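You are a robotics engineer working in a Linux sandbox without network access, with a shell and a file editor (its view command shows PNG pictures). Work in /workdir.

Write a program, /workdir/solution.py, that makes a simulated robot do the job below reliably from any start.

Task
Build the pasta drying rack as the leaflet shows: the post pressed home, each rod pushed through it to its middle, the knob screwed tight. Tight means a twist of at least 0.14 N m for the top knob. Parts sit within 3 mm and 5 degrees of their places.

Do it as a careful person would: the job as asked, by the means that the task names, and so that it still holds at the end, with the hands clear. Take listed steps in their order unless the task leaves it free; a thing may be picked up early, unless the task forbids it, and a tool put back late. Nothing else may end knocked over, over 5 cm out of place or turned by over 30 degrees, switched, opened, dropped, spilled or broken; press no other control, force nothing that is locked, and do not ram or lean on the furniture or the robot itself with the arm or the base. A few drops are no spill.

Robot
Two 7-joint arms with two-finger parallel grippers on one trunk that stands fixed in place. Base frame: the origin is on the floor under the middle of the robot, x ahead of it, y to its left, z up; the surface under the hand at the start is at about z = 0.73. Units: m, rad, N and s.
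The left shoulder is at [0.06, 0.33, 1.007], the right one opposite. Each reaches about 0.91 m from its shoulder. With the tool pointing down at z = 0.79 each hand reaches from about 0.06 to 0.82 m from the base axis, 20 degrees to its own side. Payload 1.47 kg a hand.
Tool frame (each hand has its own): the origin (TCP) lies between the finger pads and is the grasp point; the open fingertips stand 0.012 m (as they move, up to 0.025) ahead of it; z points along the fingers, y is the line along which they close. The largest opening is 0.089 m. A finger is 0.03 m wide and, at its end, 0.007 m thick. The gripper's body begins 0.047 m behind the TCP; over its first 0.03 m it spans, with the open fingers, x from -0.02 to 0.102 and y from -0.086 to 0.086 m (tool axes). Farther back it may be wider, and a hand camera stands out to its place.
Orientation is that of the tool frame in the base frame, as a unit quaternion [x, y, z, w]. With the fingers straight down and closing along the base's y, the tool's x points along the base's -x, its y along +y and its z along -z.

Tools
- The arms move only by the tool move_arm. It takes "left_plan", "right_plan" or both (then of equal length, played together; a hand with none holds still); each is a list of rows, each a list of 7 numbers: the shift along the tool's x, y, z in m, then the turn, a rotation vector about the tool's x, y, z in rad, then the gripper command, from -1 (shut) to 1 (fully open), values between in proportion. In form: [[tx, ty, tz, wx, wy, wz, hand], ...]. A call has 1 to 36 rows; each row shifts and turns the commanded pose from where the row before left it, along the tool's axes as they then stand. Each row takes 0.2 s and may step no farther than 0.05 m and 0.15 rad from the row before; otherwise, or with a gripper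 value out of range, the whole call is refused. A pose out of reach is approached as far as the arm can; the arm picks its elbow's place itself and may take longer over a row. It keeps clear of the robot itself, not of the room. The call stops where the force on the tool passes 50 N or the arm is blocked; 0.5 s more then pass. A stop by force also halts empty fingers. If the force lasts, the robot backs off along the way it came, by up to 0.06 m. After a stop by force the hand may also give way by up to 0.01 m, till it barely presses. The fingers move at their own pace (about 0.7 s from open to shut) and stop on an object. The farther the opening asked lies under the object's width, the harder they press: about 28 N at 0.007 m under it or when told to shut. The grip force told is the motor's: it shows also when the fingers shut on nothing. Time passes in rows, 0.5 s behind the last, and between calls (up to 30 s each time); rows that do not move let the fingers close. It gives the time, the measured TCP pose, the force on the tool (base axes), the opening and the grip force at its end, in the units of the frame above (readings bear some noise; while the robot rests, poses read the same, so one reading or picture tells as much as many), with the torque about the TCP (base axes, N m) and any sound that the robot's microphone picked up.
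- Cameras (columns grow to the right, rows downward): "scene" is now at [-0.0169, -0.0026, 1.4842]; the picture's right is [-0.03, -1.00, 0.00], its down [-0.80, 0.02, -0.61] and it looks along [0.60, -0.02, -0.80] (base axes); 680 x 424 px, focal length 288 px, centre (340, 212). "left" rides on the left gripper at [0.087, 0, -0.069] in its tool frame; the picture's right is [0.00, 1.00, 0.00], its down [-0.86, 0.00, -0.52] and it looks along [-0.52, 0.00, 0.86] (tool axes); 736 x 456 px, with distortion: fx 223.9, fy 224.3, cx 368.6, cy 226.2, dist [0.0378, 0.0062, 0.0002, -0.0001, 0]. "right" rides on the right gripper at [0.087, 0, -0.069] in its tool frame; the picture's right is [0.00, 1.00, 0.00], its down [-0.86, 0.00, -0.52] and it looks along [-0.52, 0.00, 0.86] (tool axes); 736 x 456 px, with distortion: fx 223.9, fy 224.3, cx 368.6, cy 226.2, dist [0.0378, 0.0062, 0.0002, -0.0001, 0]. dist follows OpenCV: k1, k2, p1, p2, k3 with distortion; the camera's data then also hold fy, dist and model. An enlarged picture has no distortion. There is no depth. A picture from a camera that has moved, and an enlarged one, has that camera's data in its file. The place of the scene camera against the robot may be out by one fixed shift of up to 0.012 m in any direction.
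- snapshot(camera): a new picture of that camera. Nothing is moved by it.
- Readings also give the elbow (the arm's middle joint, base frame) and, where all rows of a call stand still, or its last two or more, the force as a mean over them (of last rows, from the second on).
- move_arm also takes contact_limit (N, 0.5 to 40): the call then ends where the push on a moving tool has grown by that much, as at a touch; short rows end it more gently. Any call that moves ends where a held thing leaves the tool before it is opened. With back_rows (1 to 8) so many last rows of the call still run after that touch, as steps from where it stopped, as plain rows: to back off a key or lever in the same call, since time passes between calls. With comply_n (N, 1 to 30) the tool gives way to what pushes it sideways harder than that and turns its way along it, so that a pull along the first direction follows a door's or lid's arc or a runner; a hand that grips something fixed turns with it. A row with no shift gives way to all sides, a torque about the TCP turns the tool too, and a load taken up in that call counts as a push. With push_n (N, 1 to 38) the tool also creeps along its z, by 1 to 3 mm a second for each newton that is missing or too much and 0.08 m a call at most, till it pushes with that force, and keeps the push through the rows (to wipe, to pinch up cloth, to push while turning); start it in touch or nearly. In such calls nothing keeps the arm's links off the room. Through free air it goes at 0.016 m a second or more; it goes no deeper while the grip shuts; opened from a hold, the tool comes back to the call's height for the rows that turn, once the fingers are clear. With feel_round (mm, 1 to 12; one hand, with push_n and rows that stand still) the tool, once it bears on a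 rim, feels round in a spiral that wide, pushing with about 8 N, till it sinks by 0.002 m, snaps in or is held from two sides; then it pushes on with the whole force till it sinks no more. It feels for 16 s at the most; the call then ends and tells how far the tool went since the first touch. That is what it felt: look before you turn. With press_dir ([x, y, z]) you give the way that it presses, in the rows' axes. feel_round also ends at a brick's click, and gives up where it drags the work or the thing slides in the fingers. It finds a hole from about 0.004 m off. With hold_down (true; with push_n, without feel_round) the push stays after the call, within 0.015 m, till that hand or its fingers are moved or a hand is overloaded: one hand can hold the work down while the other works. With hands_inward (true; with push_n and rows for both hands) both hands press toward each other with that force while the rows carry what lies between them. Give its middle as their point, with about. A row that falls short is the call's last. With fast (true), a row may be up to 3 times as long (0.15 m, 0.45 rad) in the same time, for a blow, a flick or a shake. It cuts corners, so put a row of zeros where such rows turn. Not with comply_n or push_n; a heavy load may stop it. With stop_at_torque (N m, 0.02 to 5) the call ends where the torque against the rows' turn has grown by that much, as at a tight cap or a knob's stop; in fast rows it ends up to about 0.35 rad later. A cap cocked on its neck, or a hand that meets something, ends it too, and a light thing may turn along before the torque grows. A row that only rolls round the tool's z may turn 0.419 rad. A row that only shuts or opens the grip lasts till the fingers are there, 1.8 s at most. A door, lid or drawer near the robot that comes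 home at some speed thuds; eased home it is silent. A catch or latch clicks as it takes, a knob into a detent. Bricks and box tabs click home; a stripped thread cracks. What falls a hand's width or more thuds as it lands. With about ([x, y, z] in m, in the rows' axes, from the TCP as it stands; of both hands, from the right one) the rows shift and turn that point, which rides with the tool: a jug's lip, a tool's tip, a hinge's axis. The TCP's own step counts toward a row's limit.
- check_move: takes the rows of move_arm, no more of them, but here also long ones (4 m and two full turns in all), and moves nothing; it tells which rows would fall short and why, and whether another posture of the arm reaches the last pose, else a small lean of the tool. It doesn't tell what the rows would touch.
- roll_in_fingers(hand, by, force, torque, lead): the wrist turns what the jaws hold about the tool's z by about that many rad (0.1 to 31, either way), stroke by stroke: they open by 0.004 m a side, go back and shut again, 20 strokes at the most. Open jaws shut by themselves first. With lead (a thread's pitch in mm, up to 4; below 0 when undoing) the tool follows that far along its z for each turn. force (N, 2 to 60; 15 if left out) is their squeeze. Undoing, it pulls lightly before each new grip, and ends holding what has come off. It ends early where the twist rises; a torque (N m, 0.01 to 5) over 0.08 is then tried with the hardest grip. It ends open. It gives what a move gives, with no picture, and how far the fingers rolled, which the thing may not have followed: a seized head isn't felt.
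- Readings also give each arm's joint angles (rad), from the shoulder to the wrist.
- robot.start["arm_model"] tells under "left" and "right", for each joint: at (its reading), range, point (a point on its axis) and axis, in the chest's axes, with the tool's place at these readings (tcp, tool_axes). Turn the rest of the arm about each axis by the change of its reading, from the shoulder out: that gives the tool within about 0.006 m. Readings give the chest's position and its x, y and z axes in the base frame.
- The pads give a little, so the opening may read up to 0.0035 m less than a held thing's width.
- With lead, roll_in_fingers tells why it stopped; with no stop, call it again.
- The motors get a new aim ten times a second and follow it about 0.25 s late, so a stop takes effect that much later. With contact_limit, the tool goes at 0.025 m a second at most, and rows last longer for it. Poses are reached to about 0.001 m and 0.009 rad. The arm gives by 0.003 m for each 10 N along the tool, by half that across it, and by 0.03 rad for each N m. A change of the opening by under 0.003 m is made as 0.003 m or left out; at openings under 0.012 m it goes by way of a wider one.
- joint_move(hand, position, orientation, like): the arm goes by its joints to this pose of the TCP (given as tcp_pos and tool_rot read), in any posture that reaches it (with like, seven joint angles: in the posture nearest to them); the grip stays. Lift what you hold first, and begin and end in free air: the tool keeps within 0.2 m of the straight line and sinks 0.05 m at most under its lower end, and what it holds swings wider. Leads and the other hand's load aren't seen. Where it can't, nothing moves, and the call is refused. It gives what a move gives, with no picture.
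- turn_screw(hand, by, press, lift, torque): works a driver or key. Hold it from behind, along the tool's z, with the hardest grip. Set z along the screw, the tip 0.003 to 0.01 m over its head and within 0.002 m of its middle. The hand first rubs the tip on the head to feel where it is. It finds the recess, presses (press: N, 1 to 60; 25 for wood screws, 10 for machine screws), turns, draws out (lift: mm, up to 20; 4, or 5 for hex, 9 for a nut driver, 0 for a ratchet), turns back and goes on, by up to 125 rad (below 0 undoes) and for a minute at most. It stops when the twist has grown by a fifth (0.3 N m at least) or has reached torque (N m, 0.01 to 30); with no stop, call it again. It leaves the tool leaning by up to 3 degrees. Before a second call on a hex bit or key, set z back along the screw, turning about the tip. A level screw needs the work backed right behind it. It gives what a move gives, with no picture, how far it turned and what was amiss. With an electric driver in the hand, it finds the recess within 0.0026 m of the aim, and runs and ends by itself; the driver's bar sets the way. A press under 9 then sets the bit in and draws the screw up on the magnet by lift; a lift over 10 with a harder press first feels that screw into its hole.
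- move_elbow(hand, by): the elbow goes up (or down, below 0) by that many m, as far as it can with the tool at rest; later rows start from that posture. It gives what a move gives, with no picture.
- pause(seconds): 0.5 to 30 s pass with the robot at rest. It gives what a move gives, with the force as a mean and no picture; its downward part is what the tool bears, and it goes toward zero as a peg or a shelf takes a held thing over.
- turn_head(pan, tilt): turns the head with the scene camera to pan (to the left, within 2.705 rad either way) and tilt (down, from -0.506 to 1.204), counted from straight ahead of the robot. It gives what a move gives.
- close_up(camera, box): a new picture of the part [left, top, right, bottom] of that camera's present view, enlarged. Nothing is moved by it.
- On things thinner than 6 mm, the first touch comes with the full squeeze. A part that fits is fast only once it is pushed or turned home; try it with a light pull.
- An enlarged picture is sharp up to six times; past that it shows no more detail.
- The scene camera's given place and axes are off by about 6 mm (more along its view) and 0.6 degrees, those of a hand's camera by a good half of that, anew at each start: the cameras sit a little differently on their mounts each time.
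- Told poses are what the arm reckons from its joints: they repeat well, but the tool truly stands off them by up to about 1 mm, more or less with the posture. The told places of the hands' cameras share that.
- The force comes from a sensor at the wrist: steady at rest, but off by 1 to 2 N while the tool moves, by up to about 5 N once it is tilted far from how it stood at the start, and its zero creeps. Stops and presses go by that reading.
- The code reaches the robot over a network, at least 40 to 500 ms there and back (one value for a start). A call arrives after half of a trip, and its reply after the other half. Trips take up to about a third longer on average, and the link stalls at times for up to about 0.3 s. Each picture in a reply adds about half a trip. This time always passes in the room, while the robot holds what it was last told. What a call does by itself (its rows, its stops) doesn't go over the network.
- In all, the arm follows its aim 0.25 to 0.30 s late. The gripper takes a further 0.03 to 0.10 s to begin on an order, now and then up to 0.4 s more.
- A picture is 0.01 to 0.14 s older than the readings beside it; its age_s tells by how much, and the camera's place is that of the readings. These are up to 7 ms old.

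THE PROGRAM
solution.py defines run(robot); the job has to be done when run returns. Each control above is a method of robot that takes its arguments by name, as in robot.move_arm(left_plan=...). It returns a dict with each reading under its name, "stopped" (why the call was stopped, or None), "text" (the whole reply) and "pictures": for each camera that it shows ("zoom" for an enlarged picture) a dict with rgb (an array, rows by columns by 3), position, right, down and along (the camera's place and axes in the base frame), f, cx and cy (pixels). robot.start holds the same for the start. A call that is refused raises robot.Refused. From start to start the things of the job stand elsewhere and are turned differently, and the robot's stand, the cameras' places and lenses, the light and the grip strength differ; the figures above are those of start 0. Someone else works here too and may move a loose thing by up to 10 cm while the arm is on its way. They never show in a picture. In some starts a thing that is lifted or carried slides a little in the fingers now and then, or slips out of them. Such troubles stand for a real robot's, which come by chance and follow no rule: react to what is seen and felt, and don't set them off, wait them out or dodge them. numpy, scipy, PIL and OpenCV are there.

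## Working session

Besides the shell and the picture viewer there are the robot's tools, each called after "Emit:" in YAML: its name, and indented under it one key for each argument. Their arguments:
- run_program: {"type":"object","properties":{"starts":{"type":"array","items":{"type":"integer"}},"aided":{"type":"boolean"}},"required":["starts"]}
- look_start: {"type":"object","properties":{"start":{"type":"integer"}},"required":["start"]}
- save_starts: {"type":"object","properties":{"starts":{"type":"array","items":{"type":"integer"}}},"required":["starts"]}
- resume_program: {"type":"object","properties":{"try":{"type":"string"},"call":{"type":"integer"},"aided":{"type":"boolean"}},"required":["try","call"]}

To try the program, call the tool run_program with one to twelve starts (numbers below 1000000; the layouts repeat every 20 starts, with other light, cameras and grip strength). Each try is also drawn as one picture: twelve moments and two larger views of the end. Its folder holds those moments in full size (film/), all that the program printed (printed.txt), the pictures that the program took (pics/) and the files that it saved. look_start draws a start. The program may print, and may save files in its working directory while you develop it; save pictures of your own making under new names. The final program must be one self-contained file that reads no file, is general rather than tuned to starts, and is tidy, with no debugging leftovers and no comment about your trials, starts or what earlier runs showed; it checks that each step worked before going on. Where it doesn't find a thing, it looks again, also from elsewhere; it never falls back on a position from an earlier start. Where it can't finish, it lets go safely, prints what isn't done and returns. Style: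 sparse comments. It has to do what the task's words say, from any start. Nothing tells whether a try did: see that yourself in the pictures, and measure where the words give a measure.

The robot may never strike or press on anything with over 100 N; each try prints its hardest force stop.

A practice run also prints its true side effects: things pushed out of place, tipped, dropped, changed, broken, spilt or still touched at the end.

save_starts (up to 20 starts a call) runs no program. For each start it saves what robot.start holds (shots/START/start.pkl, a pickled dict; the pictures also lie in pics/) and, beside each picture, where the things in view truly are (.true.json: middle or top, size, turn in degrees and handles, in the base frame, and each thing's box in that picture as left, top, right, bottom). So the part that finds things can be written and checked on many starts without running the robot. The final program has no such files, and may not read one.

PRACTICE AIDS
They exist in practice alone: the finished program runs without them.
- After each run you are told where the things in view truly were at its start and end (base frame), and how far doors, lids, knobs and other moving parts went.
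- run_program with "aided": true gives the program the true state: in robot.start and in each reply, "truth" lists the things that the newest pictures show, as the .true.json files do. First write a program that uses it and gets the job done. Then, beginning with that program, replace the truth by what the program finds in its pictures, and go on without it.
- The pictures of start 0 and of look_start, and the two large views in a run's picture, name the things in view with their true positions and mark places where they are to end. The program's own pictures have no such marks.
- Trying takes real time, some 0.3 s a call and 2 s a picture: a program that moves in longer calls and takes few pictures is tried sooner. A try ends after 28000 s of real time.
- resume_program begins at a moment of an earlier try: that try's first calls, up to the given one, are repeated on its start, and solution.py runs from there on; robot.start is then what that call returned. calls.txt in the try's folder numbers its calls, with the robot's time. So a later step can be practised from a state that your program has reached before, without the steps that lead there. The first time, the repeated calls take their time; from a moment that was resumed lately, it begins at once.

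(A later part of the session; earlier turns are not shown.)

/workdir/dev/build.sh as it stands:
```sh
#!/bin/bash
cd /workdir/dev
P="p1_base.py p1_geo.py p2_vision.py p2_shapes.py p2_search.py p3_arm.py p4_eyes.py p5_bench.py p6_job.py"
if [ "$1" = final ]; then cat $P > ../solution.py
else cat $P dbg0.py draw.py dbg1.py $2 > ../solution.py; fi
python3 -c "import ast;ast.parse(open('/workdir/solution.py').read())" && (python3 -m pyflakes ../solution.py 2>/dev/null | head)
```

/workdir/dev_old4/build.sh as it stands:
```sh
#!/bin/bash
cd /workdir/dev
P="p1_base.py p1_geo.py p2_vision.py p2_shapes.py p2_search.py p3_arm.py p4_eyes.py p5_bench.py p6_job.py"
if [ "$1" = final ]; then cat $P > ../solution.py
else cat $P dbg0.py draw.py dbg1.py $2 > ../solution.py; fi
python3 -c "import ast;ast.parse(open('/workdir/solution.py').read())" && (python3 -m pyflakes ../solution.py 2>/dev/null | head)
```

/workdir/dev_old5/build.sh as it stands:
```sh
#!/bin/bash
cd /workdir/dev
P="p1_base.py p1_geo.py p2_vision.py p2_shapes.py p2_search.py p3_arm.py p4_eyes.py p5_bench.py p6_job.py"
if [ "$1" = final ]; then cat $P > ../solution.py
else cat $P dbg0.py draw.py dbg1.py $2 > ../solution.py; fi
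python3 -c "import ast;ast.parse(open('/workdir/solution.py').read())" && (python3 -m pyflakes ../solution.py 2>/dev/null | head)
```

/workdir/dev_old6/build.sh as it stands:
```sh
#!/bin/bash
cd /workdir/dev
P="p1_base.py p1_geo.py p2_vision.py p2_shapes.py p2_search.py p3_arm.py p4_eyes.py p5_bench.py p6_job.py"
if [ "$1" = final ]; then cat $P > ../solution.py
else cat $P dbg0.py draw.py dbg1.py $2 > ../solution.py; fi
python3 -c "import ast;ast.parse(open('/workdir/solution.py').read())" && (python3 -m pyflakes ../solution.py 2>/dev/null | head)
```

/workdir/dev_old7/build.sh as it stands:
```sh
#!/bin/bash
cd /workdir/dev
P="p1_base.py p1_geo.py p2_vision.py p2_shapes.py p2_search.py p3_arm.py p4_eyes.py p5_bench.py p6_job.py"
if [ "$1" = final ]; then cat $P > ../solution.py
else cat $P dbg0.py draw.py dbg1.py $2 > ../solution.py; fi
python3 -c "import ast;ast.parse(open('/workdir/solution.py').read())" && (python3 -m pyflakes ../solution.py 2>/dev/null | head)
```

```bash
cd /workdir; cat dev/p2_shapes.py
```

```text
def line_samples(a, b, n1, n2, gap):
    """Points on a straight edge between two faces with normals n1 and n2."""
    a, b = np.asarray(a, float), np.asarray(b, float)
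    n = max(2, int(norm(b - a) / gap))
    P = a + (b - a) * ((np.arange(n) + 0.7) / (n + 0.4))[:, None]
    return np.stack(np.broadcast_arrays(P, unit(b - a), unit(n1), unit(n2)), 1)


def ring_samples(radius, z, slope1, slope2, n):
    """Points on a circle round z between two faces; slopes are the normals' elevations."""
    radial = toward((np.arange(n) + 0.5) * 2 * PI / n)
    normals = [radial * np.cos(s) + EZ * np.sin(s) for s in (slope1, slope2)]
    return np.stack([radial * radius + EZ * z, np.cross(EZ, radial), *normals], 1)


def facing(samples, eye):
    P, along, n1, n2 = np.moveaxis(samples, 1, 0)
    a, b = np.sum(unit(eye - P) * n1, 1), np.sum(unit(eye - P) * n2, 1)
    seen = (np.maximum(a, b) > 0.08) & (np.abs(a) + np.abs(b) > 0.1)
    return P[seen], along[seen], (n1 + n2)[seen], (np.minimum(a, b) < 0)[seen]


def limbs(radius, heights, eye):
    """The two outlines of a cylinder round z."""
    half = np.arccos(min(radius / max(norm(eye[:2]), 1e-6), 1))
    radial = np.repeat(toward(heading(eye) + np.array([half, -half])), len(heights), axis=0)
    P = radial * radius + EZ * np.tile(heights, 2)[:, None]
    return P, 0 * P + EZ, radial, np.ones(len(P), bool)


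def joined(*parts):
    return [np.concatenate(columns) for columns in zip(*parts)]


class Foot:
    """A half-lapped foot: x along it, z up from the middle of its sole."""
    wood = "dark"

    def __init__(self, notch_on_top):
        self.notch_on_top = notch_on_top
        L, W, H = FOOT
        self.box = np.array([[-L, -W, 0], [L, W, H]])
        if notch_on_top:
            half = [(L, 0), (L, FOOT_END), (FOOT_FLAT, H), (NOTCH + BEVEL, H), (NOTCH, H - BEVEL), (NOTCH, H / 2)]
            rims, (a, b) = [(H / 2, EZ), (0, -EZ)], MORTISE
        else:
            half = [(NOTCH, H / 2), (NOTCH, 0), (L, 0), (L, FOOT_END), (FOOT_FLAT, H)]
            rims, (b, a) = [(H, EZ), (H / 2, -EZ)], MORTISE
        corners = np.array([(x, 0, z) for x, z in half] + [(-x, 0, z) for x, z in half[::-1]])
        normals = unit(np.cross(np.roll(corners, -1, 0) - corners, -EY))
        parts = []
        for i, c in enumerate(corners):
            following = corners[(i + 1) % len(corners)]
            if norm(following - c) > 0.01:
                parts += [line_samples(c + s * W * EY, following + s * W * EY, normals[i], s * EY, 0.005) for s in (1, -1)]
            concave = abs(abs(c[0]) - NOTCH) + abs(c[2] - H / 2) < 1e-6
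            if normals[i] @ normals[i - 1] < 0.5 and not concave:
                parts.append(line_samples(c - W * EY, c + W * EY, normals[i], normals[i - 1], 0.003))
        for s, (rim, face) in product((1, -1), rims):
            parts.append(line_samples((s * a, -b, rim), (s * a, b, rim), face, face, 0.0015))
            parts.append(line_samples((-a, s * b, rim), (a, s * b, rim), face, face, 0.0015))
        self.samples = np.concatenate(parts)

    def edges(self, eye):
        P, along, outward, outline = facing(self.samples, eye)
        return P, along, outward, outline & (np.abs(P[:, 0]) > NOTCH + 2 * MM)

    def inside(self, P):
        x, y, z = np.abs(P[..., 0]), np.abs(P[..., 1]), P[..., 2]
        top = np.interp(x, [FOOT_FLAT, FOOT[0]], [FOOT[2], FOOT_END])
        notch = (x < NOTCH + 0.3 * MM) & ((z > FOOT[2] / 2 - 0.3 * MM) == self.notch_on_top)
        a, b = MORTISE if self.notch_on_top else MORTISE[::-1]
        return (z < top - 0.2 * MM) & (z > 0) & (x < FOOT[0]) & (y < FOOT[1] - 0.2 * MM) & ~notch & ~((x < a) & (y < b))


class Post:
    """The post: z up from its shoulder, x along the wide side of its tenon."""
    wood = "pale"

    def __init__(self):
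        R = POST_RADIUS
        self.box = np.array([[-R, -R, -TENON[2]], [R, R, POST_HEIGHT]])
        a, b, depth = TENON
        parts = [ring_samples(R, 0, 0, -PI / 2, 36), ring_samples(R, POST_HEIGHT, 0, PI / 2, 36)]
        for s in (1, -1):
            parts += [line_samples((s * a, t * b, -2 * MM), (s * a, t * b, 4 * MM - depth), s * EX, t * EY, 0.0015) for t in (1, -1)]
            parts.append(line_samples((TENON_BEVEL - a, s * b, -depth), (a - TENON_BEVEL, s * b, -depth), s * EY, -EZ, 0.0015))
        self.samples = np.concatenate(parts)
        t = (np.arange(20) + 0.5) * 2 * PI / 20
        side, up = HOLE_RADIUS * np.cos(t), HOLE_RADIUS * np.sin(t)
        out = np.sqrt(R ** 2 - side ** 2)
        rim = np.column_stack([out, side, up])
        rim = np.stack([rim, unit(np.column_stack([side * up / out, -up, side])), unit(rim * [1, 1, 0]), -unit(rim * [0, 1, 1])], 1)
        self.rims = np.concatenate([rim @ rot(EZ * (angle + flip)).T + np.outer([1, 0, 0, 0], EZ * height)
                                    for height, angle in PLAIN_HOLES for flip in (0, PI)])

    def edges(self, eye):
        rims = self.rims[np.sum(unit(eye - self.rims[:, 0]) * self.rims[:, 2], 1) > 0.15]
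        return joined(facing(self.samples, eye), limbs(POST_RADIUS, np.arange(0.003, POST_HEIGHT, 0.004), eye),
                      (rims[:, 0], rims[:, 1], rims[:, 3], np.zeros(len(rims), bool)))

    def inside(self, P):
        tenon = np.all(np.abs(P) < np.subtract(TENON, 0.2 * MM), axis=-1)
        return tenon | (norm(P[..., :2], axis=-1) < POST_RADIUS - 0.3 * MM) & (P[..., 2] > 0)


class Turned:
    """A round part about z with a cylinder as its second-lowest stretch; profile holds (radius, z)."""

    def __init__(self, wood, profile, gap):
        self.wood, self.profile, self.gap = wood, np.array(profile), gap
        r, z = self.profile.T
        self.box = np.array([[-r.max(), -r.max(), z[0]], [r.max(), r.max(), z[-1]]])
        slopes = np.r_[-PI / 2, np.arctan2(-np.diff(r), np.diff(z)), PI / 2]
        self.rings = [ring_samples(r[i], z[i], slopes[i], slopes[i + 1], int(r[i] / 0.00035)) for i in range(len(r))]

    def edges(self, eye):
        parts = [facing(ring, eye) for ring in self.rings]
        parts[1:-1] = [[column[part[3]] for column in part] for part in parts[1:-1]]
        (radius, low), (_, high) = self.profile[1:3]
        return joined(*parts, limbs(radius, np.arange(low + self.gap / 2, high, self.gap), eye))

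    def inside(self, P):
        r, z = self.profile.T
        return norm(P[..., :2], axis=-1) < np.interp(P[..., 2], z, r, 0, 0) - 0.3 * MM


class Gripper:
    """What a gripper hides, in its tool frame."""
    wood = None
    box = np.array([[-0.05, -0.09, -0.3], [0.05, 0.09, 0.027]])

    def __init__(self, opening):
        self.half = opening / 2
        self.tip = fingertip(opening)

    def inside(self, P):
        x, y, z = np.abs(P[..., 0]), np.abs(P[..., 1]) - self.half, P[..., 2] - self.tip
        finger = (x < 0.017) & (y > -0.0003) & (y < 0.012 + 0.6 * np.clip(-z - 0.01, 0, 0.06)) & (z < 0.002)
        return finger | (P[..., 2] < -0.045) & (x < 0.032 + 0.3 * (-0.045 - P[..., 2])) & (np.abs(P[..., 1]) < 0.06)


class Link:
    """What a link of an arm hides, z along it."""
    wood, radius = None, 0.06

    def __init__(self, length):
        self.length = length
        self.box = np.array([[0, 0, 0], [0, 0, length]]) + [[-self.radius], [self.radius]]

    def inside(self, P):
        return norm(P - EZ * np.clip(P[..., 2:], 0, self.length), axis=-1) < self.radius


def fingertip(opening):
    """How far the fingertips stand ahead of the TCP."""
    return 0.025 - 0.013 * (opening / FULL_OPENING) ** 2
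```

```bash
cd /workdir; dev/build.sh final; cp solution.py dev/final_candidate_a.py; wc solution.py; dev/build.sh dev; df -h /workdir | tail -1
```

```text
 1759 10781 85646 solution.py
/dev/vda        252G  7.7G   74G  10% /
```

Emit:
run_program:
  starts: [112,113,114,115,116,117,118,119,120,121,122,123]

```text
start 112: the program ran to its end; ended at 1280 s after 671 calls; force stops 0; side effects: none; picture: runs/033_start112/film.png
truly, at the start (base frame, m): lower rack foot middle [0.64, -0.055, 0.745], turned -92.0 degrees; notched cross foot middle [0.679, -0.447, 0.753], turned 70.0 degrees; drying rod middle [0.59, 0.364, 0.754], turned 0.0 degrees; drying rod middle [0.59, 0.334, 0.754], turned 0.0 degrees; drying rod middle [0.59, 0.304, 0.754], turned 0.0 degrees; drying rod middle [0.59, 0.274, 0.754], turned 0.0 degrees; drying rod middle [0.59, 0.244, 0.754], turned 0.0 degrees; drying rod middle [0.59, 0.214, 0.754], turned 0.0 degrees; drying rod middle [0.59, 0.186, 0.754], turned 0.0 degrees; drying rod middle [0.59, 0.154, 0.754], turned 0.0 degrees; drying rod middle [0.59, 0.124, 0.754], turned 0.0 degrees; drilled post middle [0.597, -0.318, 0.762], turned -89.0 degrees; top knob middle [0.475, -0.377, 0.753], turned -41.0 degrees; rod board middle [0.59, 0.245, 0.741], turned -90.0 degrees; post board middle [0.595, -0.356, 0.744], turned -89.0 degrees
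truly, at the end (base frame, m): lower rack foot middle [0.523, -0.059, 0.745], turned -163.0 degrees; notched cross foot middle [0.523, -0.06, 0.745], turned 18.0 degrees; drying rod middle [0.523, -0.059, 1.038], turned 99.0 degrees; drying rod middle [0.523, -0.06, 1.018], turned 78.0 degrees; drying rod middle [0.522, -0.06, 0.999], turned 58.0 degrees; drying rod middle [0.523, -0.059, 0.979], turned 38.0 degrees; drying rod middle [0.523, -0.06, 0.96], turned 18.0 degrees; drying rod middle [0.522, -0.059, 0.94], turned -1.0 degrees; drying rod middle [0.522, -0.059, 0.921], turned -21.0 degrees; drying rod middle [0.522, -0.059, 0.901], turned -41.0 degrees; drying rod middle [0.522, -0.058, 0.882], turned -61.0 degrees; drilled post middle [0.523, -0.059, 0.903], turned -163.0 degrees; top knob middle [0.523, -0.059, 1.076], turned -72.0 degrees; post board middle [0.594, -0.357, 0.744], turned -89.0 degrees; rod board middle [0.59, 0.244, 0.741], turned -90.0 degrees
the rack is built

start 113: the program ran to its end; ended at 1340 s after 757 calls; force stops 0; side effects: none; picture: runs/033_start113/film.png
truly, at the start (base frame, m): lower rack foot middle [0.693, -0.042, 0.745], turned -89.0 degrees; notched cross foot middle [0.708, -0.476, 0.751], turned -73.0 degrees; drying rod middle [0.64, 0.364, 0.754], turned 0.0 degrees; drying rod middle [0.64, 0.334, 0.754], turned 0.0 degrees; drying rod middle [0.64, 0.304, 0.754], turned 0.0 degrees; drying rod middle [0.64, 0.274, 0.754], turned 0.0 degrees; drying rod middle [0.64, 0.244, 0.754], turned 0.0 degrees; drying rod middle [0.64, 0.214, 0.754], turned 0.0 degrees; drying rod middle [0.64, 0.186, 0.754], turned 0.0 degrees; drying rod middle [0.64, 0.154, 0.754], turned 0.0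 degrees; drying rod middle [0.64, 0.124, 0.754], turned 0.0 degrees; drilled post middle [0.647, -0.315, 0.762], turned -91.0 degrees; top knob middle [0.492, -0.441, 0.753], turned 142.0 degrees; rod board middle [0.64, 0.245, 0.741], turned -90.0 degrees; post board middle [0.643, -0.353, 0.744], turned -91.0 degrees
truly, at the end (base frame, m): lower rack foot middle [0.572, -0.04, 0.745], turned -166.0 degrees; notched cross foot middle [0.572, -0.04, 0.745], turned -165.0 degrees; drying rod middle [0.572, -0.041, 1.038], turned 96.0 degrees; drying rod middle [0.572, -0.04, 1.018], turned 73.0 degrees; drying rod middle [0.572, -0.04, 0.999], turned 53.0 degrees; drying rod middle [0.572, -0.04, 0.979], turned 33.0 degrees; drying rod middle [0.571, -0.04, 0.96], turned 13.0 degrees; drying rod middle [0.572, -0.04, 0.94], turned -7.0 degrees; drying rod middle [0.571, -0.04, 0.921], turned -27.0 degrees; drying rod middle [0.572, -0.04, 0.901], turned -47.0 degrees; drying rod middle [0.572, -0.04, 0.882], turned -67.0 degrees; drilled post middle [0.572, -0.04, 0.903], turned -166.0 degrees; top knob middle [0.572, -0.04, 1.076], turned 121.0 degrees; post board middle [0.642, -0.353, 0.744], turned -91.0 degrees
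rod 7: the rod has slipped
the rack is built

start 114: the program ran to its end; ended at 1336 s after 706 calls; force stops 0; side effects: none; picture: runs/033_start114/film.png
truly, at the start (base frame, m): lower rack foot middle [0.566, -0.053, 0.745], turned -173.0 degrees; notched cross foot middle [0.647, -0.483, 0.75], turned 104.0 degrees; drying rod middle [0.54, 0.364, 0.754], turned 0.0 degrees; drying rod middle [0.54, 0.334, 0.754], turned 0.0 degrees; drying rod middle [0.54, 0.304, 0.754], turned 0.0 degrees; drying rod middle [0.54, 0.274, 0.754], turned 0.0 degrees; drying rod middle [0.54, 0.244, 0.754], turned 0.0 degrees; drying rod middle [0.54, 0.214, 0.754], turned 0.0 degrees; drying rod middle [0.54, 0.186, 0.754], turned 0.0 degrees; drying rod middle [0.54, 0.154, 0.754], turned 0.0 degrees; drying rod middle [0.54, 0.124, 0.754], turned 0.0 degrees; drilled post middle [0.558, -0.307, 0.762], turned -90.0 degrees; top knob middle [0.485, -0.48, 0.745], turned 71.0 degrees; rod board middle [0.54, 0.245, 0.741], turned -90.0 degrees; post board middle [0.555, -0.345, 0.744], turned -90.0 degrees
truly, at the end (base frame, m): lower rack foot middle [0.507, -0.049, 0.745], turned 13.0 degrees; notched cross foot middle [0.507, -0.049, 0.745], turned 13.0 degrees; drying rod middle [0.507, -0.048, 1.038], turned 95.0 degrees; drying rod middle [0.507, -0.049, 1.018], turned 74.0 degrees; drying rod middle [0.506, -0.049, 0.999], turned 54.0 degrees; drying rod middle [0.507, -0.049, 0.979], turned 34.0 degrees; drying rod middle [0.507, -0.049, 0.96], turned 14.0 degrees; drying rod middle [0.506, -0.049, 0.94], turned -6.0 degrees; drying rod middle [0.506, -0.048, 0.921], turned -26.0 degrees; drying rod middle [0.507, -0.049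, 0.901], turned -47.0 degrees; drying rod middle [0.507, -0.049, 0.882], turned -66.0 degrees; drilled post middle [0.507, -0.049, 0.903], turned -167.0 degrees; top knob middle [0.507, -0.049, 1.076], turned 53.0 degrees; post board middle [0.555, -0.345, 0.744], turned -90.0 degrees; rod board middle [0.54, 0.245, 0.741], turned -90.0 degrees
the rack is built

start 115: the program ran to its end; ended at 1397 s after 693 calls; force stops 0; side effects: none; picture: runs/033_start115/film.png
truly, at the start (base frame, m): lower rack foot middle [0.569, -0.064, 0.745], turned -91.0 degrees; notched cross foot middle [0.563, -0.482, 0.751], turned -133.0 degrees; drying rod middle [0.54, 0.364, 0.754], turned 0.0 degrees; drying rod middle [0.54, 0.334, 0.754], turned 0.0 degrees; drying rod middle [0.54, 0.304, 0.754], turned 0.0 degrees; drying rod middle [0.54, 0.274, 0.754], turned 0.0 degrees; drying rod middle [0.54, 0.244, 0.754], turned 0.0 degrees; drying rod middle [0.54, 0.214, 0.754], turned 0.0 degrees; drying rod middle [0.54, 0.186, 0.754], turned 0.0 degrees; drying rod middle [0.54, 0.154, 0.754], turned 0.0 degrees; drying rod middle [0.54, 0.124, 0.754], turned 0.0 degrees; drilled post middle [0.558, -0.307, 0.762], turned -90.0 degrees; top knob middle [0.484, -0.251, 0.753], turned -62.0 degrees; rod board middle [0.54, 0.245, 0.741], turned -90.0 degrees; post board middle [0.555, -0.345, 0.744], turned -90.0 degrees; pasta rack leaflet middle [0.87, -0.065, 0.863], turned -90.0 degrees
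truly, at the end (base frame, m): lower rack foot middle [0.506, -0.058, 0.745], turned -165.0 degrees; notched cross foot middle [0.506, -0.058, 0.745], turned -166.0 degrees; drying rod middle [0.505, -0.056, 1.038], turned 97.0 degrees; drying rod middle [0.506, -0.058, 1.018], turned 76.0 degrees; drying rod middle [0.505, -0.058, 0.999], turned 56.0 degrees; drying rod middle [0.505, -0.058, 0.979], turned 36.0 degrees; drying rod middle [0.506, -0.058, 0.96], turned 17.0 degrees; drying rod middle [0.505, -0.058, 0.94], turned -3.0 degrees; drying rod middle [0.505, -0.058, 0.921], turned -23.0 degrees; drying rod middle [0.505, -0.058, 0.901], turned -44.0 degrees; drying rod middle [0.506, -0.058, 0.882], turned -63.0 degrees; drilled post middle [0.506, -0.058, 0.903], turned -165.0 degrees; top knob middle [0.506, -0.058, 1.076], turned -110.0 degrees; post board middle [0.55, -0.347, 0.744], turned -89.0 degrees; rod board middle [0.54, 0.244, 0.741], turned -90.0 degrees
the rack is built

start 116: the program ran to its end; ended at 1365 s after 709 calls; force stops 0; side effects: none; picture: runs/033_start116/film.png
truly, at the start (base frame, m): lower rack foot middle [0.667, -0.165, 0.745], turned -95.0 degrees; notched cross foot middle [0.584, -0.5, 0.753], turned 107.0 degrees; drying rod middle [0.64, 0.264, 0.754], turned 0.0 degrees; drying rod middle [0.64, 0.234, 0.754], turned 0.0 degrees; drying rod middle [0.64, 0.204, 0.754], turned 0.0 degrees; drying rod middle [0.64, 0.174, 0.754], turned 0.0 degrees; drying rod middle [0.64, 0.144, 0.754], turned 0.0 degrees; drying rod middle [0.64, 0.114, 0.754], turned 0.0 degrees; drying rod middle [0.64, 0.086, 0.754], turned 0.0 degrees; drying rod middle [0.64, 0.054, 0.754], turned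 0.0 degrees; drying rod middle [0.64, 0.024, 0.754], turned 0.0 degrees; drilled post middle [0.658, -0.407, 0.762], turned -90.0 degrees; top knob middle [0.488, -0.353, 0.753], turned -12.0 degrees; rod board middle [0.64, 0.145, 0.741], turned -90.0 degrees
truly, at the end (base frame, m): lower rack foot middle [0.595, -0.169, 0.745], turned 17.0 degrees; notched cross foot middle [0.595, -0.169, 0.745], turned 18.0 degrees; drying rod middle [0.595, -0.17, 1.018], turned 78.0 degrees; drying rod middle [0.595, -0.17, 0.999], turned 58.0 degrees; drying rod middle [0.596, -0.169, 0.979], turned 38.0 degrees; drying rod middle [0.595, -0.169, 0.96], turned 19.0 degrees; drying rod middle [0.595, -0.169, 0.94], turned -1.0 degrees; drying rod middle [0.594, -0.169, 0.921], turned -21.0 degrees; drying rod middle [0.596, -0.17, 0.901], turned -41.0 degrees; drying rod middle [0.595, -0.169, 0.882], turned -61.0 degrees; drying rod middle [0.595, -0.17, 1.038], turned -81.0 degrees; drilled post middle [0.595, -0.169, 0.903], turned -163.0 degrees; top knob middle [0.595, -0.169, 1.076], turned -44.0 degrees; post board middle [0.655, -0.445, 0.744], turned -90.0 degrees
the rack is built

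start 117: the program ran to its end; ended at 1241 s after 666 calls; force stops 0; side effects: none; picture: runs/033_start117/film.png
truly, at the start (base frame, m): lower rack foot middle [0.56, -0.045, 0.745], turned -101.0 degrees; notched cross foot middle [0.595, -0.4, 0.753], turned -90.0 degrees; drying rod middle [0.54, 0.364, 0.754], turned 0.0 degrees; drying rod middle [0.54, 0.334, 0.754], turned 0.0 degrees; drying rod middle [0.54, 0.304, 0.754], turned 0.0 degrees; drying rod middle [0.54, 0.274, 0.754], turned 0.0 degrees; drying rod middle [0.54, 0.244, 0.754], turned 0.0 degrees; drying rod middle [0.54, 0.214, 0.754], turned 0.0 degrees; drying rod middle [0.54, 0.186, 0.754], turned 0.0 degrees; drying rod middle [0.54, 0.154, 0.754], turned 0.0 degrees; drying rod middle [0.54, 0.124, 0.754], turned 0.0 degrees; drilled post middle [0.558, -0.307, 0.762], turned -90.0 degrees; top knob middle [0.488, -0.483, 0.745], turned 154.0 degrees; rod board middle [0.54, 0.245, 0.741], turned -90.0 degrees; post board middle [0.555, -0.345, 0.744], turned -90.0 degrees
truly, at the end (base frame, m): lower rack foot middle [0.5, -0.064, 0.745], turned 14.0 degrees; notched cross foot middle [0.5, -0.064, 0.745], turned -165.0 degrees; drying rod middle [0.5, -0.064, 1.038], turned 96.0 degrees; drying rod middle [0.499, -0.064, 1.018], turned 73.0 degrees; drying rod middle [0.499, -0.064, 0.999], turned 53.0 degrees; drying rod middle [0.499, -0.064, 0.979], turned 33.0 degrees; drying rod middle [0.5, -0.063, 0.96], turned 13.0 degrees; drying rod middle [0.499, -0.063, 0.94], turned -7.0 degrees; drying rod middle [0.499, -0.063, 0.921], turned -27.0 degrees; drying rod middle [0.499, -0.063, 0.901], turned -47.0 degrees; drying rod middle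 [0.5, -0.064, 0.882], turned -67.0 degrees; drilled post middle [0.5, -0.064, 0.903], turned -166.0 degrees; top knob middle [0.5, -0.064, 1.076], turned 137.0 degrees; post board middle [0.554, -0.346, 0.744], turned -90.0 degrees; rod board middle [0.54, 0.244, 0.741], turned -90.0 degrees
the rack is built

start 118: the program ran to its end; ended at 1619 s after 716 calls; force stops 0; side effects: none; picture: runs/033_start118/film.png
truly, at the start (base frame, m): lower rack foot middle [0.573, -0.083, 0.745], turned -89.0 degrees; notched cross foot middle [0.484, -0.529, 0.745], turned 86.0 degrees; drying rod middle [0.54, 0.314, 0.754], turned 0.0 degrees; drying rod middle [0.54, 0.284, 0.754], turned 0.0 degrees; drying rod middle [0.54, 0.254, 0.754], turned 0.0 degrees; drying rod middle [0.54, 0.224, 0.754], turned 0.0 degrees; drying rod middle [0.54, 0.194, 0.754], turned 0.0 degrees; drying rod middle [0.54, 0.164, 0.754], turned 0.0 degrees; drying rod middle [0.54, 0.136, 0.754], turned 0.0 degrees; drying rod middle [0.54, 0.104, 0.754], turned 0.0 degrees; drying rod middle [0.54, 0.074, 0.754], turned 0.0 degrees; drilled post middle [0.558, -0.357, 0.762], turned -90.0 degrees; top knob middle [0.432, -0.417, 0.753], turned 143.0 degrees; rod board middle [0.54, 0.195, 0.741], turned -90.0 degrees; post board middle [0.555, -0.395, 0.744], turned -90.0 degrees
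truly, at the end (base frame, m): lower rack foot middle [0.493, -0.094, 0.745], turned -165.0 degrees; notched cross foot middle [0.493, -0.094, 0.745], turned 16.0 degrees; drying rod middle [0.492, -0.094, 1.038], turned 96.0 degrees; drying rod middle [0.493, -0.094, 1.018], turned 74.0 degrees; drying rod middle [0.492, -0.094, 0.999], turned 56.0 degrees; drying rod middle [0.492, -0.095, 0.979], turned 35.0 degrees; drying rod middle [0.493, -0.094, 0.96], turned 14.0 degrees; drying rod middle [0.492, -0.094, 0.94], turned -6.0 degrees; drying rod middle [0.492, -0.094, 0.921], turned -25.0 degrees; drying rod middle [0.493, -0.094, 0.901], turned -46.0 degrees; drying rod middle [0.493, -0.094, 0.882], turned -66.0 degrees; drilled post middle [0.493, -0.094, 0.903], turned -164.0 degrees; top knob middle [0.493, -0.094, 1.076], turned 121.0 degrees; post board middle [0.555, -0.396, 0.744], turned -90.0 degrees; rod board middle [0.54, 0.195, 0.741], turned -90.0 degrees
the rack is built

start 119: the program ran to its end; ended at 1566 s after 800 calls; force stops 0; side effects: none; picture: runs/033_start119/film.png
truly, at the start (base frame, m): lower rack foot middle [0.616, -0.032, 0.745], turned 97.0 degrees; notched cross foot middle [0.643, -0.417, 0.751], turned -130.0 degrees; drying rod middle [0.59, 0.414, 0.754], turned 0.0 degrees; drying rod middle [0.59, 0.384, 0.754], turned 0.0 degrees; drying rod middle [0.59, 0.354, 0.754], turned 0.0 degrees; drying rod middle [0.59, 0.324, 0.754], turned 0.0 degrees; drying rod middle [0.59, 0.294, 0.754], turned 0.0 degrees; drying rod middle [0.59, 0.264, 0.754], turned 0.0 degrees; drying rod middle [0.59, 0.236, 0.754], turned 0.0 degrees; drying rod middle [0.59, 0.204, 0.754], turned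 0.0 degrees; drying rod middle [0.59, 0.174, 0.754], turned 0.0 degrees; drilled post middle [0.608, -0.257, 0.762], turned -90.0 degrees; top knob middle [0.426, -0.394, 0.75], turned -135.0 degrees; post board middle [0.605, -0.295, 0.744], turned -90.0 degrees; rod board middle [0.59, 0.295, 0.741], turned -90.0 degrees
truly, at the end (base frame, m): lower rack foot middle [0.546, -0.002, 0.745], turned 17.0 degrees; notched cross foot middle [0.546, -0.002, 0.745], turned -164.0 degrees; drying rod middle [0.546, -0.002, 1.038], turned 98.0 degrees; drying rod middle [0.546, -0.003, 1.018], turned 76.0 degrees; drying rod middle [0.545, -0.003, 0.999], turned 56.0 degrees; drying rod middle [0.546, -0.002, 0.979], turned 36.0 degrees; drying rod middle [0.546, -0.002, 0.96], turned 16.0 degrees; drying rod middle [0.545, -0.002, 0.94], turned -4.0 degrees; drying rod middle [0.545, -0.002, 0.921], turned -24.0 degrees; drying rod middle [0.545, -0.001, 0.901], turned -44.0 degrees; drying rod middle [0.546, -0.001, 0.882], turned -64.0 degrees; drilled post middle [0.546, -0.002, 0.903], turned -163.0 degrees; top knob middle [0.546, -0.002, 1.076], turned -173.0 degrees; rod board middle [0.59, 0.295, 0.741], turned -90.0 degrees; post board middle [0.605, -0.295, 0.744], turned -90.0 degrees
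screw the knob tight: the knob has tilted in the fingers
screw the knob tight: the right hand found no way
screw the knob tight: the knob has tilted in the fingers
the rack is built

start 120: the program ran to its end; ended at 1219 s after 699 calls; force stops 0; side effects: none; picture: runs/033_start120/film.png
truly, at the start (base frame, m): lower rack foot middle [0.62, -0.104, 0.745], turned -96.0 degrees; notched cross foot middle [0.637, -0.468, 0.751], turned 111.0 degrees; drying rod middle [0.59, 0.364, 0.754], turned 0.0 degrees; drying rod middle [0.59, 0.334, 0.754], turned 0.0 degrees; drying rod middle [0.59, 0.304, 0.754], turned 0.0 degrees; drying rod middle [0.59, 0.274, 0.754], turned 0.0 degrees; drying rod middle [0.59, 0.244, 0.754], turned 0.0 degrees; drying rod middle [0.59, 0.214, 0.754], turned 0.0 degrees; drying rod middle [0.59, 0.186, 0.754], turned 0.0 degrees; drying rod middle [0.59, 0.154, 0.754], turned 0.0 degrees; drying rod middle [0.59, 0.124, 0.754], turned 0.0 degrees; drilled post middle [0.608, -0.307, 0.762], turned -90.0 degrees; top knob middle [0.426, -0.388, 0.75], turned 50.0 degrees; post board middle [0.605, -0.345, 0.744], turned -90.0 degrees; rod board middle [0.59, 0.245, 0.741], turned -90.0 degrees
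truly, at the end (base frame, m): lower rack foot middle [0.571, -0.044, 0.745], turned 16.0 degrees; notched cross foot middle [0.571, -0.044, 0.745], turned 17.0 degrees; drying rod middle [0.571, -0.045, 1.038], turned 98.0 degrees; drying rod middle [0.571, -0.043, 1.018], turned 75.0 degrees; drying rod middle [0.571, -0.043, 0.999], turned 55.0 degrees; drying rod middle [0.57, -0.044, 0.979], turned 35.0 degrees; drying rod middle [0.57, -0.044, 0.96], turned 16.0 degrees; drying rod middle [0.57, -0.044, 0.94], turned -4.0 degrees; drying rod middle [0.569, -0.043, 0.921], turned -24.0 degrees; drying rod middle [0.571, -0.044, 0.901], turned -44.0 degrees; drying rod middle [0.57, -0.042, 0.882], turned -65.0 degrees; drilled post middle [0.571, -0.044, 0.903], turned -164.0 degrees; top knob middle [0.571, -0.044, 1.076], turned 10.0 degrees; post board middle [0.605, -0.345, 0.744], turned -90.0 degrees; rod board middle [0.59, 0.244, 0.741], turned -90.0 degrees
the rack is built

start 121: the program ran to its end; ended at 1193 s after 664 calls; force stops 0; side effects: none; picture: runs/033_start121/film.png
truly, at the start (base frame, m): lower rack foot middle [0.477, 0.029, 0.745], turned -97.0 degrees; notched cross foot middle [0.507, -0.374, 0.751], turned -54.0 degrees; drying rod middle [0.44, 0.464, 0.754], turned 0.0 degrees; drying rod middle [0.44, 0.434, 0.754], turned 0.0 degrees; drying rod middle [0.44, 0.404, 0.754], turned 0.0 degrees; drying rod middle [0.44, 0.374, 0.754], turned 0.0 degrees; drying rod middle [0.44, 0.344, 0.754], turned 0.0 degrees; drying rod middle [0.44, 0.314, 0.754], turned 0.0 degrees; drying rod middle [0.44, 0.286, 0.754], turned 0.0 degrees; drying rod middle [0.44, 0.254, 0.754], turned 0.0 degrees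; drying rod middle [0.44, 0.224, 0.754], turned 0.0 degrees; drilled post middle [0.458, -0.207, 0.762], turned -90.0 degrees; top knob middle [0.289, -0.147, 0.753], turned -89.0 degrees; rod board middle [0.44, 0.345, 0.741], turned -90.0 degrees; post board middle [0.455, -0.245, 0.744], turned -90.0 degrees; pasta rack leaflet middle [0.77, 0.035, 0.863], turned -90.0 degrees
truly, at the end (base frame, m): lower rack foot middle [0.484, 0.031, 0.745], turned 14.0 degrees; notched cross foot middle [0.484, 0.031, 0.745], turned -166.0 degrees; drying rod middle [0.484, 0.03, 1.038], turned 96.0 degrees; drying rod middle [0.484, 0.03, 1.018], turned 74.0 degrees; drying rod middle [0.484, 0.031, 0.999], turned 56.0 degrees; drying rod middle [0.484, 0.031, 0.979], turned 35.0 degrees; drying rod middle [0.484, 0.031, 0.96], turned 16.0 degrees; drying rod middle [0.484, 0.031, 0.94], turned -4.0 degrees; drying rod middle [0.484, 0.031, 0.921], turned -25.0 degrees; drying rod middle [0.485, 0.03, 0.901], turned -44.0 degrees; drying rod middle [0.484, 0.03, 0.882], turned -65.0 degrees; drilled post middle [0.484, 0.031, 0.903], turned -166.0 degrees; top knob middle [0.484, 0.031, 1.076], turned -162.0 degrees; rod board middle [0.44, 0.344, 0.741], turned -90.0 degrees; post board middle [0.455, -0.246, 0.744], turned -90.0 degrees
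the rack is built

start 122: the program ran to its end; ended at 1321 s after 740 calls; force stops 0; side effects: none; picture: runs/033_start122/film.png
truly, at the start (base frame, m): lower rack foot middle [0.663, -0.123, 0.745], turned -86.0 degrees; notched cross foot middle [0.614, -0.532, 0.751], turned -7.0 degrees; drying rod middle [0.64, 0.314, 0.754], turned 0.0 degrees; drying rod middle [0.64, 0.284, 0.754], turned 0.0 degrees; drying rod middle [0.64, 0.254, 0.754], turned 0.0 degrees; drying rod middle [0.64, 0.224, 0.754], turned 0.0 degrees; drying rod middle [0.64, 0.194, 0.754], turned 0.0 degrees; drying rod middle [0.64, 0.164, 0.754], turned 0.0 degrees; drying rod middle [0.64, 0.136, 0.754], turned 0.0 degrees; drying rod middle [0.64, 0.104, 0.754], turned 0.0 degrees; drying rod middle [0.64, 0.074, 0.754], turned 0.0 degrees; drilled post middle [0.658, -0.357, 0.762], turned -90.0 degrees; top knob middle [0.489, -0.472, 0.753], turned 137.0 degrees; post board middle [0.655, -0.395, 0.744], turned -90.0 degrees; rod board middle [0.64, 0.195, 0.741], turned -90.0 degrees
truly, at the end (base frame, m): lower rack foot middle [0.625, -0.112, 0.745], turned -163.0 degrees; notched cross foot middle [0.625, -0.112, 0.745], turned 18.0 degrees; drying rod middle [0.625, -0.112, 1.038], turned 99.0 degrees; drying rod middle [0.625, -0.113, 1.018], turned 77.0 degrees; drying rod middle [0.625, -0.112, 0.999], turned 58.0 degrees; drying rod middle [0.624, -0.112, 0.979], turned 37.0 degrees; drying rod middle [0.624, -0.112, 0.96], turned 17.0 degrees; drying rod middle [0.625, -0.111, 0.94], turned -3.0 degrees; drying rod middle [0.625, -0.111, 0.921], turned -23.0 degrees; drying rod middle [0.625, -0.112, 0.882], turned -63.0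 degrees; drying rod middle [0.625, -0.111, 0.901], turned 137.0 degrees; drilled post middle [0.625, -0.112, 0.903], turned -162.0 degrees; top knob middle [0.625, -0.112, 1.076], turned 120.0 degrees; post board middle [0.658, -0.397, 0.744], turned -89.0 degrees
the rack is built

start 123: the program ran to its end; ended at 1275 s after 693 calls; force stops 0; side effects: none; picture: runs/033_start123/film.png
truly, at the start (base frame, m): lower rack foot middle [0.51, -0.071, 0.745], turned -92.0 degrees; notched cross foot middle [0.487, -0.474, 0.751], turned -166.0 degrees; drying rod middle [0.49, 0.364, 0.754], turned 0.0 degrees; drying rod middle [0.49, 0.334, 0.754], turned 0.0 degrees; drying rod middle [0.49, 0.304, 0.754], turned 0.0 degrees; drying rod middle [0.49, 0.274, 0.754], turned 0.0 degrees; drying rod middle [0.49, 0.244, 0.754], turned 0.0 degrees; drying rod middle [0.49, 0.214, 0.754], turned 0.0 degrees; drying rod middle [0.49, 0.186, 0.754], turned 0.0 degrees; drying rod middle [0.49, 0.154, 0.754], turned 0.0 degrees; drying rod middle [0.49, 0.124, 0.754], turned 0.0 degrees; drilled post middle [0.508, -0.307, 0.762], turned -90.0 degrees; top knob middle [0.402, -0.424, 0.753], turned -79.0 degrees; post board middle [0.505, -0.345, 0.744], turned -90.0 degrees; rod board middle [0.49, 0.245, 0.741], turned -90.0 degrees; pasta rack leaflet middle [0.82, -0.065, 0.863], turned -90.0 degrees
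truly, at the end (base frame, m): lower rack foot middle [0.494, -0.055, 0.745], turned -162.0 degrees; notched cross foot middle [0.494, -0.055, 0.745], turned -161.0 degrees; drying rod middle [0.494, -0.055, 1.038], turned 100.0 degrees; drying rod middle [0.494, -0.054, 1.018], turned 77.0 degrees; drying rod middle [0.494, -0.055, 0.999], turned 57.0 degrees; drying rod middle [0.494, -0.055, 0.979], turned 37.0 degrees; drying rod middle [0.494, -0.055, 0.96], turned 17.0 degrees; drying rod middle [0.494, -0.055, 0.94], turned -2.0 degrees; drying rod middle [0.494, -0.055, 0.921], turned -22.0 degrees; drying rod middle [0.493, -0.054, 0.901], turned -43.0 degrees; drying rod middle [0.493, -0.054, 0.882], turned -63.0 degrees; drilled post middle [0.494, -0.055, 0.903], turned -162.0 degrees; top knob middle [0.494, -0.055, 1.076], turned -101.0 degrees; post board middle [0.505, -0.345, 0.744], turned -90.0 degrees; rod board middle [0.49, 0.244, 0.741], turned -90.0 degrees
the rack is built
```

```bash
cd /workdir; for s in 112 113 114 115 116 117 118 119 120 121 122 123; do echo "== $s"; grep -E "all rods|knob gap|TROUBLE|heard" runs/033_start$s/log.txt | sed 's/.*\(heard[^]]*\).*/  \1/' | cut -c1-170; done; ls runs/033_start115 | grep -v '^d[0-9]' 
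```

```text
== 112
  heard: snap'
  all rods [-2.1 -1.3 -1.  -0.8 -0.6 -0.2 -0.9 -0.6  0.5] [0.82 0.91 0.91 0.93 0.91 0.87 0.84 0.93 0.88]
  knob gap [ 0.01 -0.04  7.39 -0.    0.05 -0.  ]
  knob gap [ 0.03 -0.02  1.56  0.03 -0.19 -0.  ]
  all rods [-2.2 -1.5 -1.3 -0.8 -0.6  0.2 -0.7 -0.1  1. ] [0.85 0.86 0.93 0.92 0.88 0.88 0.81 0.9  0.86]
== 113
  heard: snap'
  TROUBLE in sight the rod has slipped
  all rods [-0.  -1.1 -1.6 -0.6 -1.1 -0.1 -0.1 -0.2 -0.4] [0.87 0.92 0.9  0.93 0.9  0.88 0.72 0.89 0.93]
  knob gap [ 0.   -0.06  7.62 -0.05 -0.16 -0.  ]
  knob gap [ 0.01 -0.06  1.72  0.19 -0.21 -0.  ]
  all rods [-0.1 -0.9 -1.1 -0.3 -0.8  0.2  0.3  0.1 -0.9] [0.82 0.91 0.93 0.92 0.9  0.87 0.75 0.85 0.84]
== 114
  heard: snap'
  all rods [ 0.1 -0.6 -1.1 -0.8 -0.4 -0.3 -1.1 -0.   0.3] [0.83 0.91 0.94 0.91 0.9  0.89 0.83 0.89 0.9 ]
  knob gap [-0.02  0.    7.31 -0.02 -0.28  0.  ]
  knob gap [-0.01  0.04  1.4   0.   -0.07 -0.  ]
  all rods [-0.1 -0.6 -1.2 -1.  -0.4 -0.2 -1.1 -0.2  1.2] [0.84 0.91 0.93 0.93 0.86 0.87 0.77 0.89 0.88]
== 115
  heard: snap'
  all rods [-0.2 -0.6 -0.5 -0.6  0.9 -0.7 -0.4 -0.3  1. ] [0.91 0.92 0.9  0.93 0.92 0.91 0.86 0.93 0.89]
  knob gap [ 0.01 -0.03  7.43 -0.01  0.07  0.  ]
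  knob gap [ 0.05  0.01  1.55 -0.04 -0.26 -0.  ]
  all rods [-0.3 -0.6 -0.7 -0.9  0.7 -0.7 -0.1 -0.2  1.6] [0.89 0.9  0.91 0.93 0.92 0.9  0.85 0.91 0.89]
== 116
  heard: snap'
  all rods [-1.3  0.8 -1.3 -1.  -0.6  0.4 -0.5 -0.7 -0.4] [0.91 0.93 0.91 0.86 0.91 0.88 0.92 0.86 0.86]
  knob gap [-0.04  0.01  7.55  0.03 -0.06 -0.  ]
  knob gap [-0.01  0.02  1.53 -0.12 -0.04  0.  ]
  all rods [-1.2  0.6 -1.1 -0.7 -0.4  0.5 -0.4 -0.6 -0.4] [0.89 0.93 0.91 0.91 0.89 0.86 0.91 0.87 0.86]
== 117
  heard: snap'
  all rods [-0.  -1.2 -0.7 -0.6  0.  -0.8 -1.4 -0.6 -0.6] [0.9  0.91 0.93 0.9  0.91 0.9  0.83 0.89 0.87]
  knob gap [-0.02  0.03  7.49 -0.03  0.05  0.  ]
  knob gap [ 0.01  0.11  1.5   0.08  0.06 -0.  ]
  all rods [-0.2 -1.5 -1.1 -0.9 -0.1 -0.8 -1.1 -0.7 -0.3] [0.88 0.91 0.91 0.91 0.9  0.92 0.84 0.87 0.87]
== 118
  heard: snap'
  all rods [-0.5 -0.4 -0.9 -0.6 -0.5 -1.3 -0.6 -0.3 -0.8] [0.8  0.92 0.92 0.91 0.9  0.88 0.73 0.87 0.86]
  knob gap [ 0.   -0.05  7.33  0.03  0.16 -0.  ]
  knob gap [ 0.04  0.04  1.31  0.39 -0.09  0.  ]
  all rods [-0.5 -0.5 -1.  -0.7 -0.5 -0.9 -0.1  0.1 -2.5] [0.81 0.92 0.91 0.91 0.9  0.88 0.77 0.88 0.83]
== 119
  heard: snap'
  all rods [-1.1 -1.6 -1.  -1.5  0.1  0.3 -0.6 -0.4  0.2] [0.87 0.92 0.94 0.95 0.93 0.91 0.87 0.92 0.88]
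  TROUBLE in travel the right hand found no way
  knob gap [ 0.02 -0.06  7.81 -0.09 -0.41 -0.  ]
  knob gap [ 0.01 -0.03  1.61  0.21 -0.06  0.  ]
  all rods [-1.  -1.6 -1.2 -1.5 -0.1  0.4 -0.8 -0.6  0.6] [0.86 0.91 0.94 0.94 0.9  0.88 0.83 0.89 0.88]
== 120
  heard: snap'
  all rods [-1.2  0.1 -1.5 -1.2 -1.3 -0.7  0.4 -0.4 -0.5] [0.83 0.93 0.92 0.92 0.91 0.78 0.88 0.88 0.84]
  knob gap [-0.01  0.05  7.46 -0.07 -0.19  0.  ]
  knob gap [-0.03 -0.05  1.51 -0.08  0.01 -0.  ]
  all rods [-1.6 -0.2 -1.7 -1.1 -1.3 -0.3  0.2  1.  -0.9] [0.81 0.92 0.9  0.94 0.9  0.86 0.8  0.91 0.87]
== 121
  heard: snap'
  all rods [-0.1  0.3 -0.6 -0.3 -0.3  0.4  0.2 -0.9 -0.3] [0.91 0.91 0.89 0.92 0.91 0.92 0.92 0.94 0.88]
  knob gap [-0.04 -0.05  7.4   0.01 -0.08 -0.  ]
  knob gap [-0.04 -0.05  1.27 -0.13 -0.04  0.  ]
  all rods [ 0.2  0.6 -0.3 -0.  -0.1  0.5  0.5 -0.7 -0.4] [0.91 0.91 0.91 0.92 0.9  0.9  0.92 0.89 0.85]
== 122
  heard: snap'
  all rods [ 0.7 -0.6 -0.4 -0.8 -1.1 -1.2 -0.6 -0.9 -0.2] [0.89 0.93 0.9  0.92 0.9  0.88 0.89 0.87 0.88]
  knob gap [-0.   -0.06  7.59 -0.18 -0.05 -0.  ]
  knob gap [ 0.05  0.06  1.82 -0.06 -0.42 -0.  ]
  all rods [ 0.4 -0.8 -0.6 -0.9 -1.2 -1.3 -0.5 -1.   0.1] [0.9  0.92 0.88 0.92 0.9  0.87 0.88 0.89 0.86]
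== 123
  heard: snap'
  all rods [-0.9 -1.  -0.2 -0.3 -0.2 -0.3 -0.3  0.4  0.4] [0.89 0.88 0.92 0.92 0.93 0.87 0.87 0.94 0.9 ]
  knob gap [ 0.01 -0.07  7.3   0.13  0.09  0.  ]
  knob gap [ 0.01  0.    1.61 -0.07 -0.49  0.  ]
  all rods [-1.1 -1.   0.  -0.2 -0.1  0.1  0.2  0.8  0.3] [0.89 0.9  0.92 0.93 0.91 0.87 0.85 0.93 0.88]
calls.txt
ck00.pkl
ck01.pkl
ck02.pkl
ck03.pkl
ck04.pkl
ck05.pkl
ck06.pkl
ck07.pkl
ck08.pkl
ck09.pkl
ck10.pkl
ck11.pkl
ck12.pkl
ck13.pkl
ck14.pkl
ck15.pkl
ck16.pkl
film
film.png
log.txt
pics
printed.txt
solution.py
```

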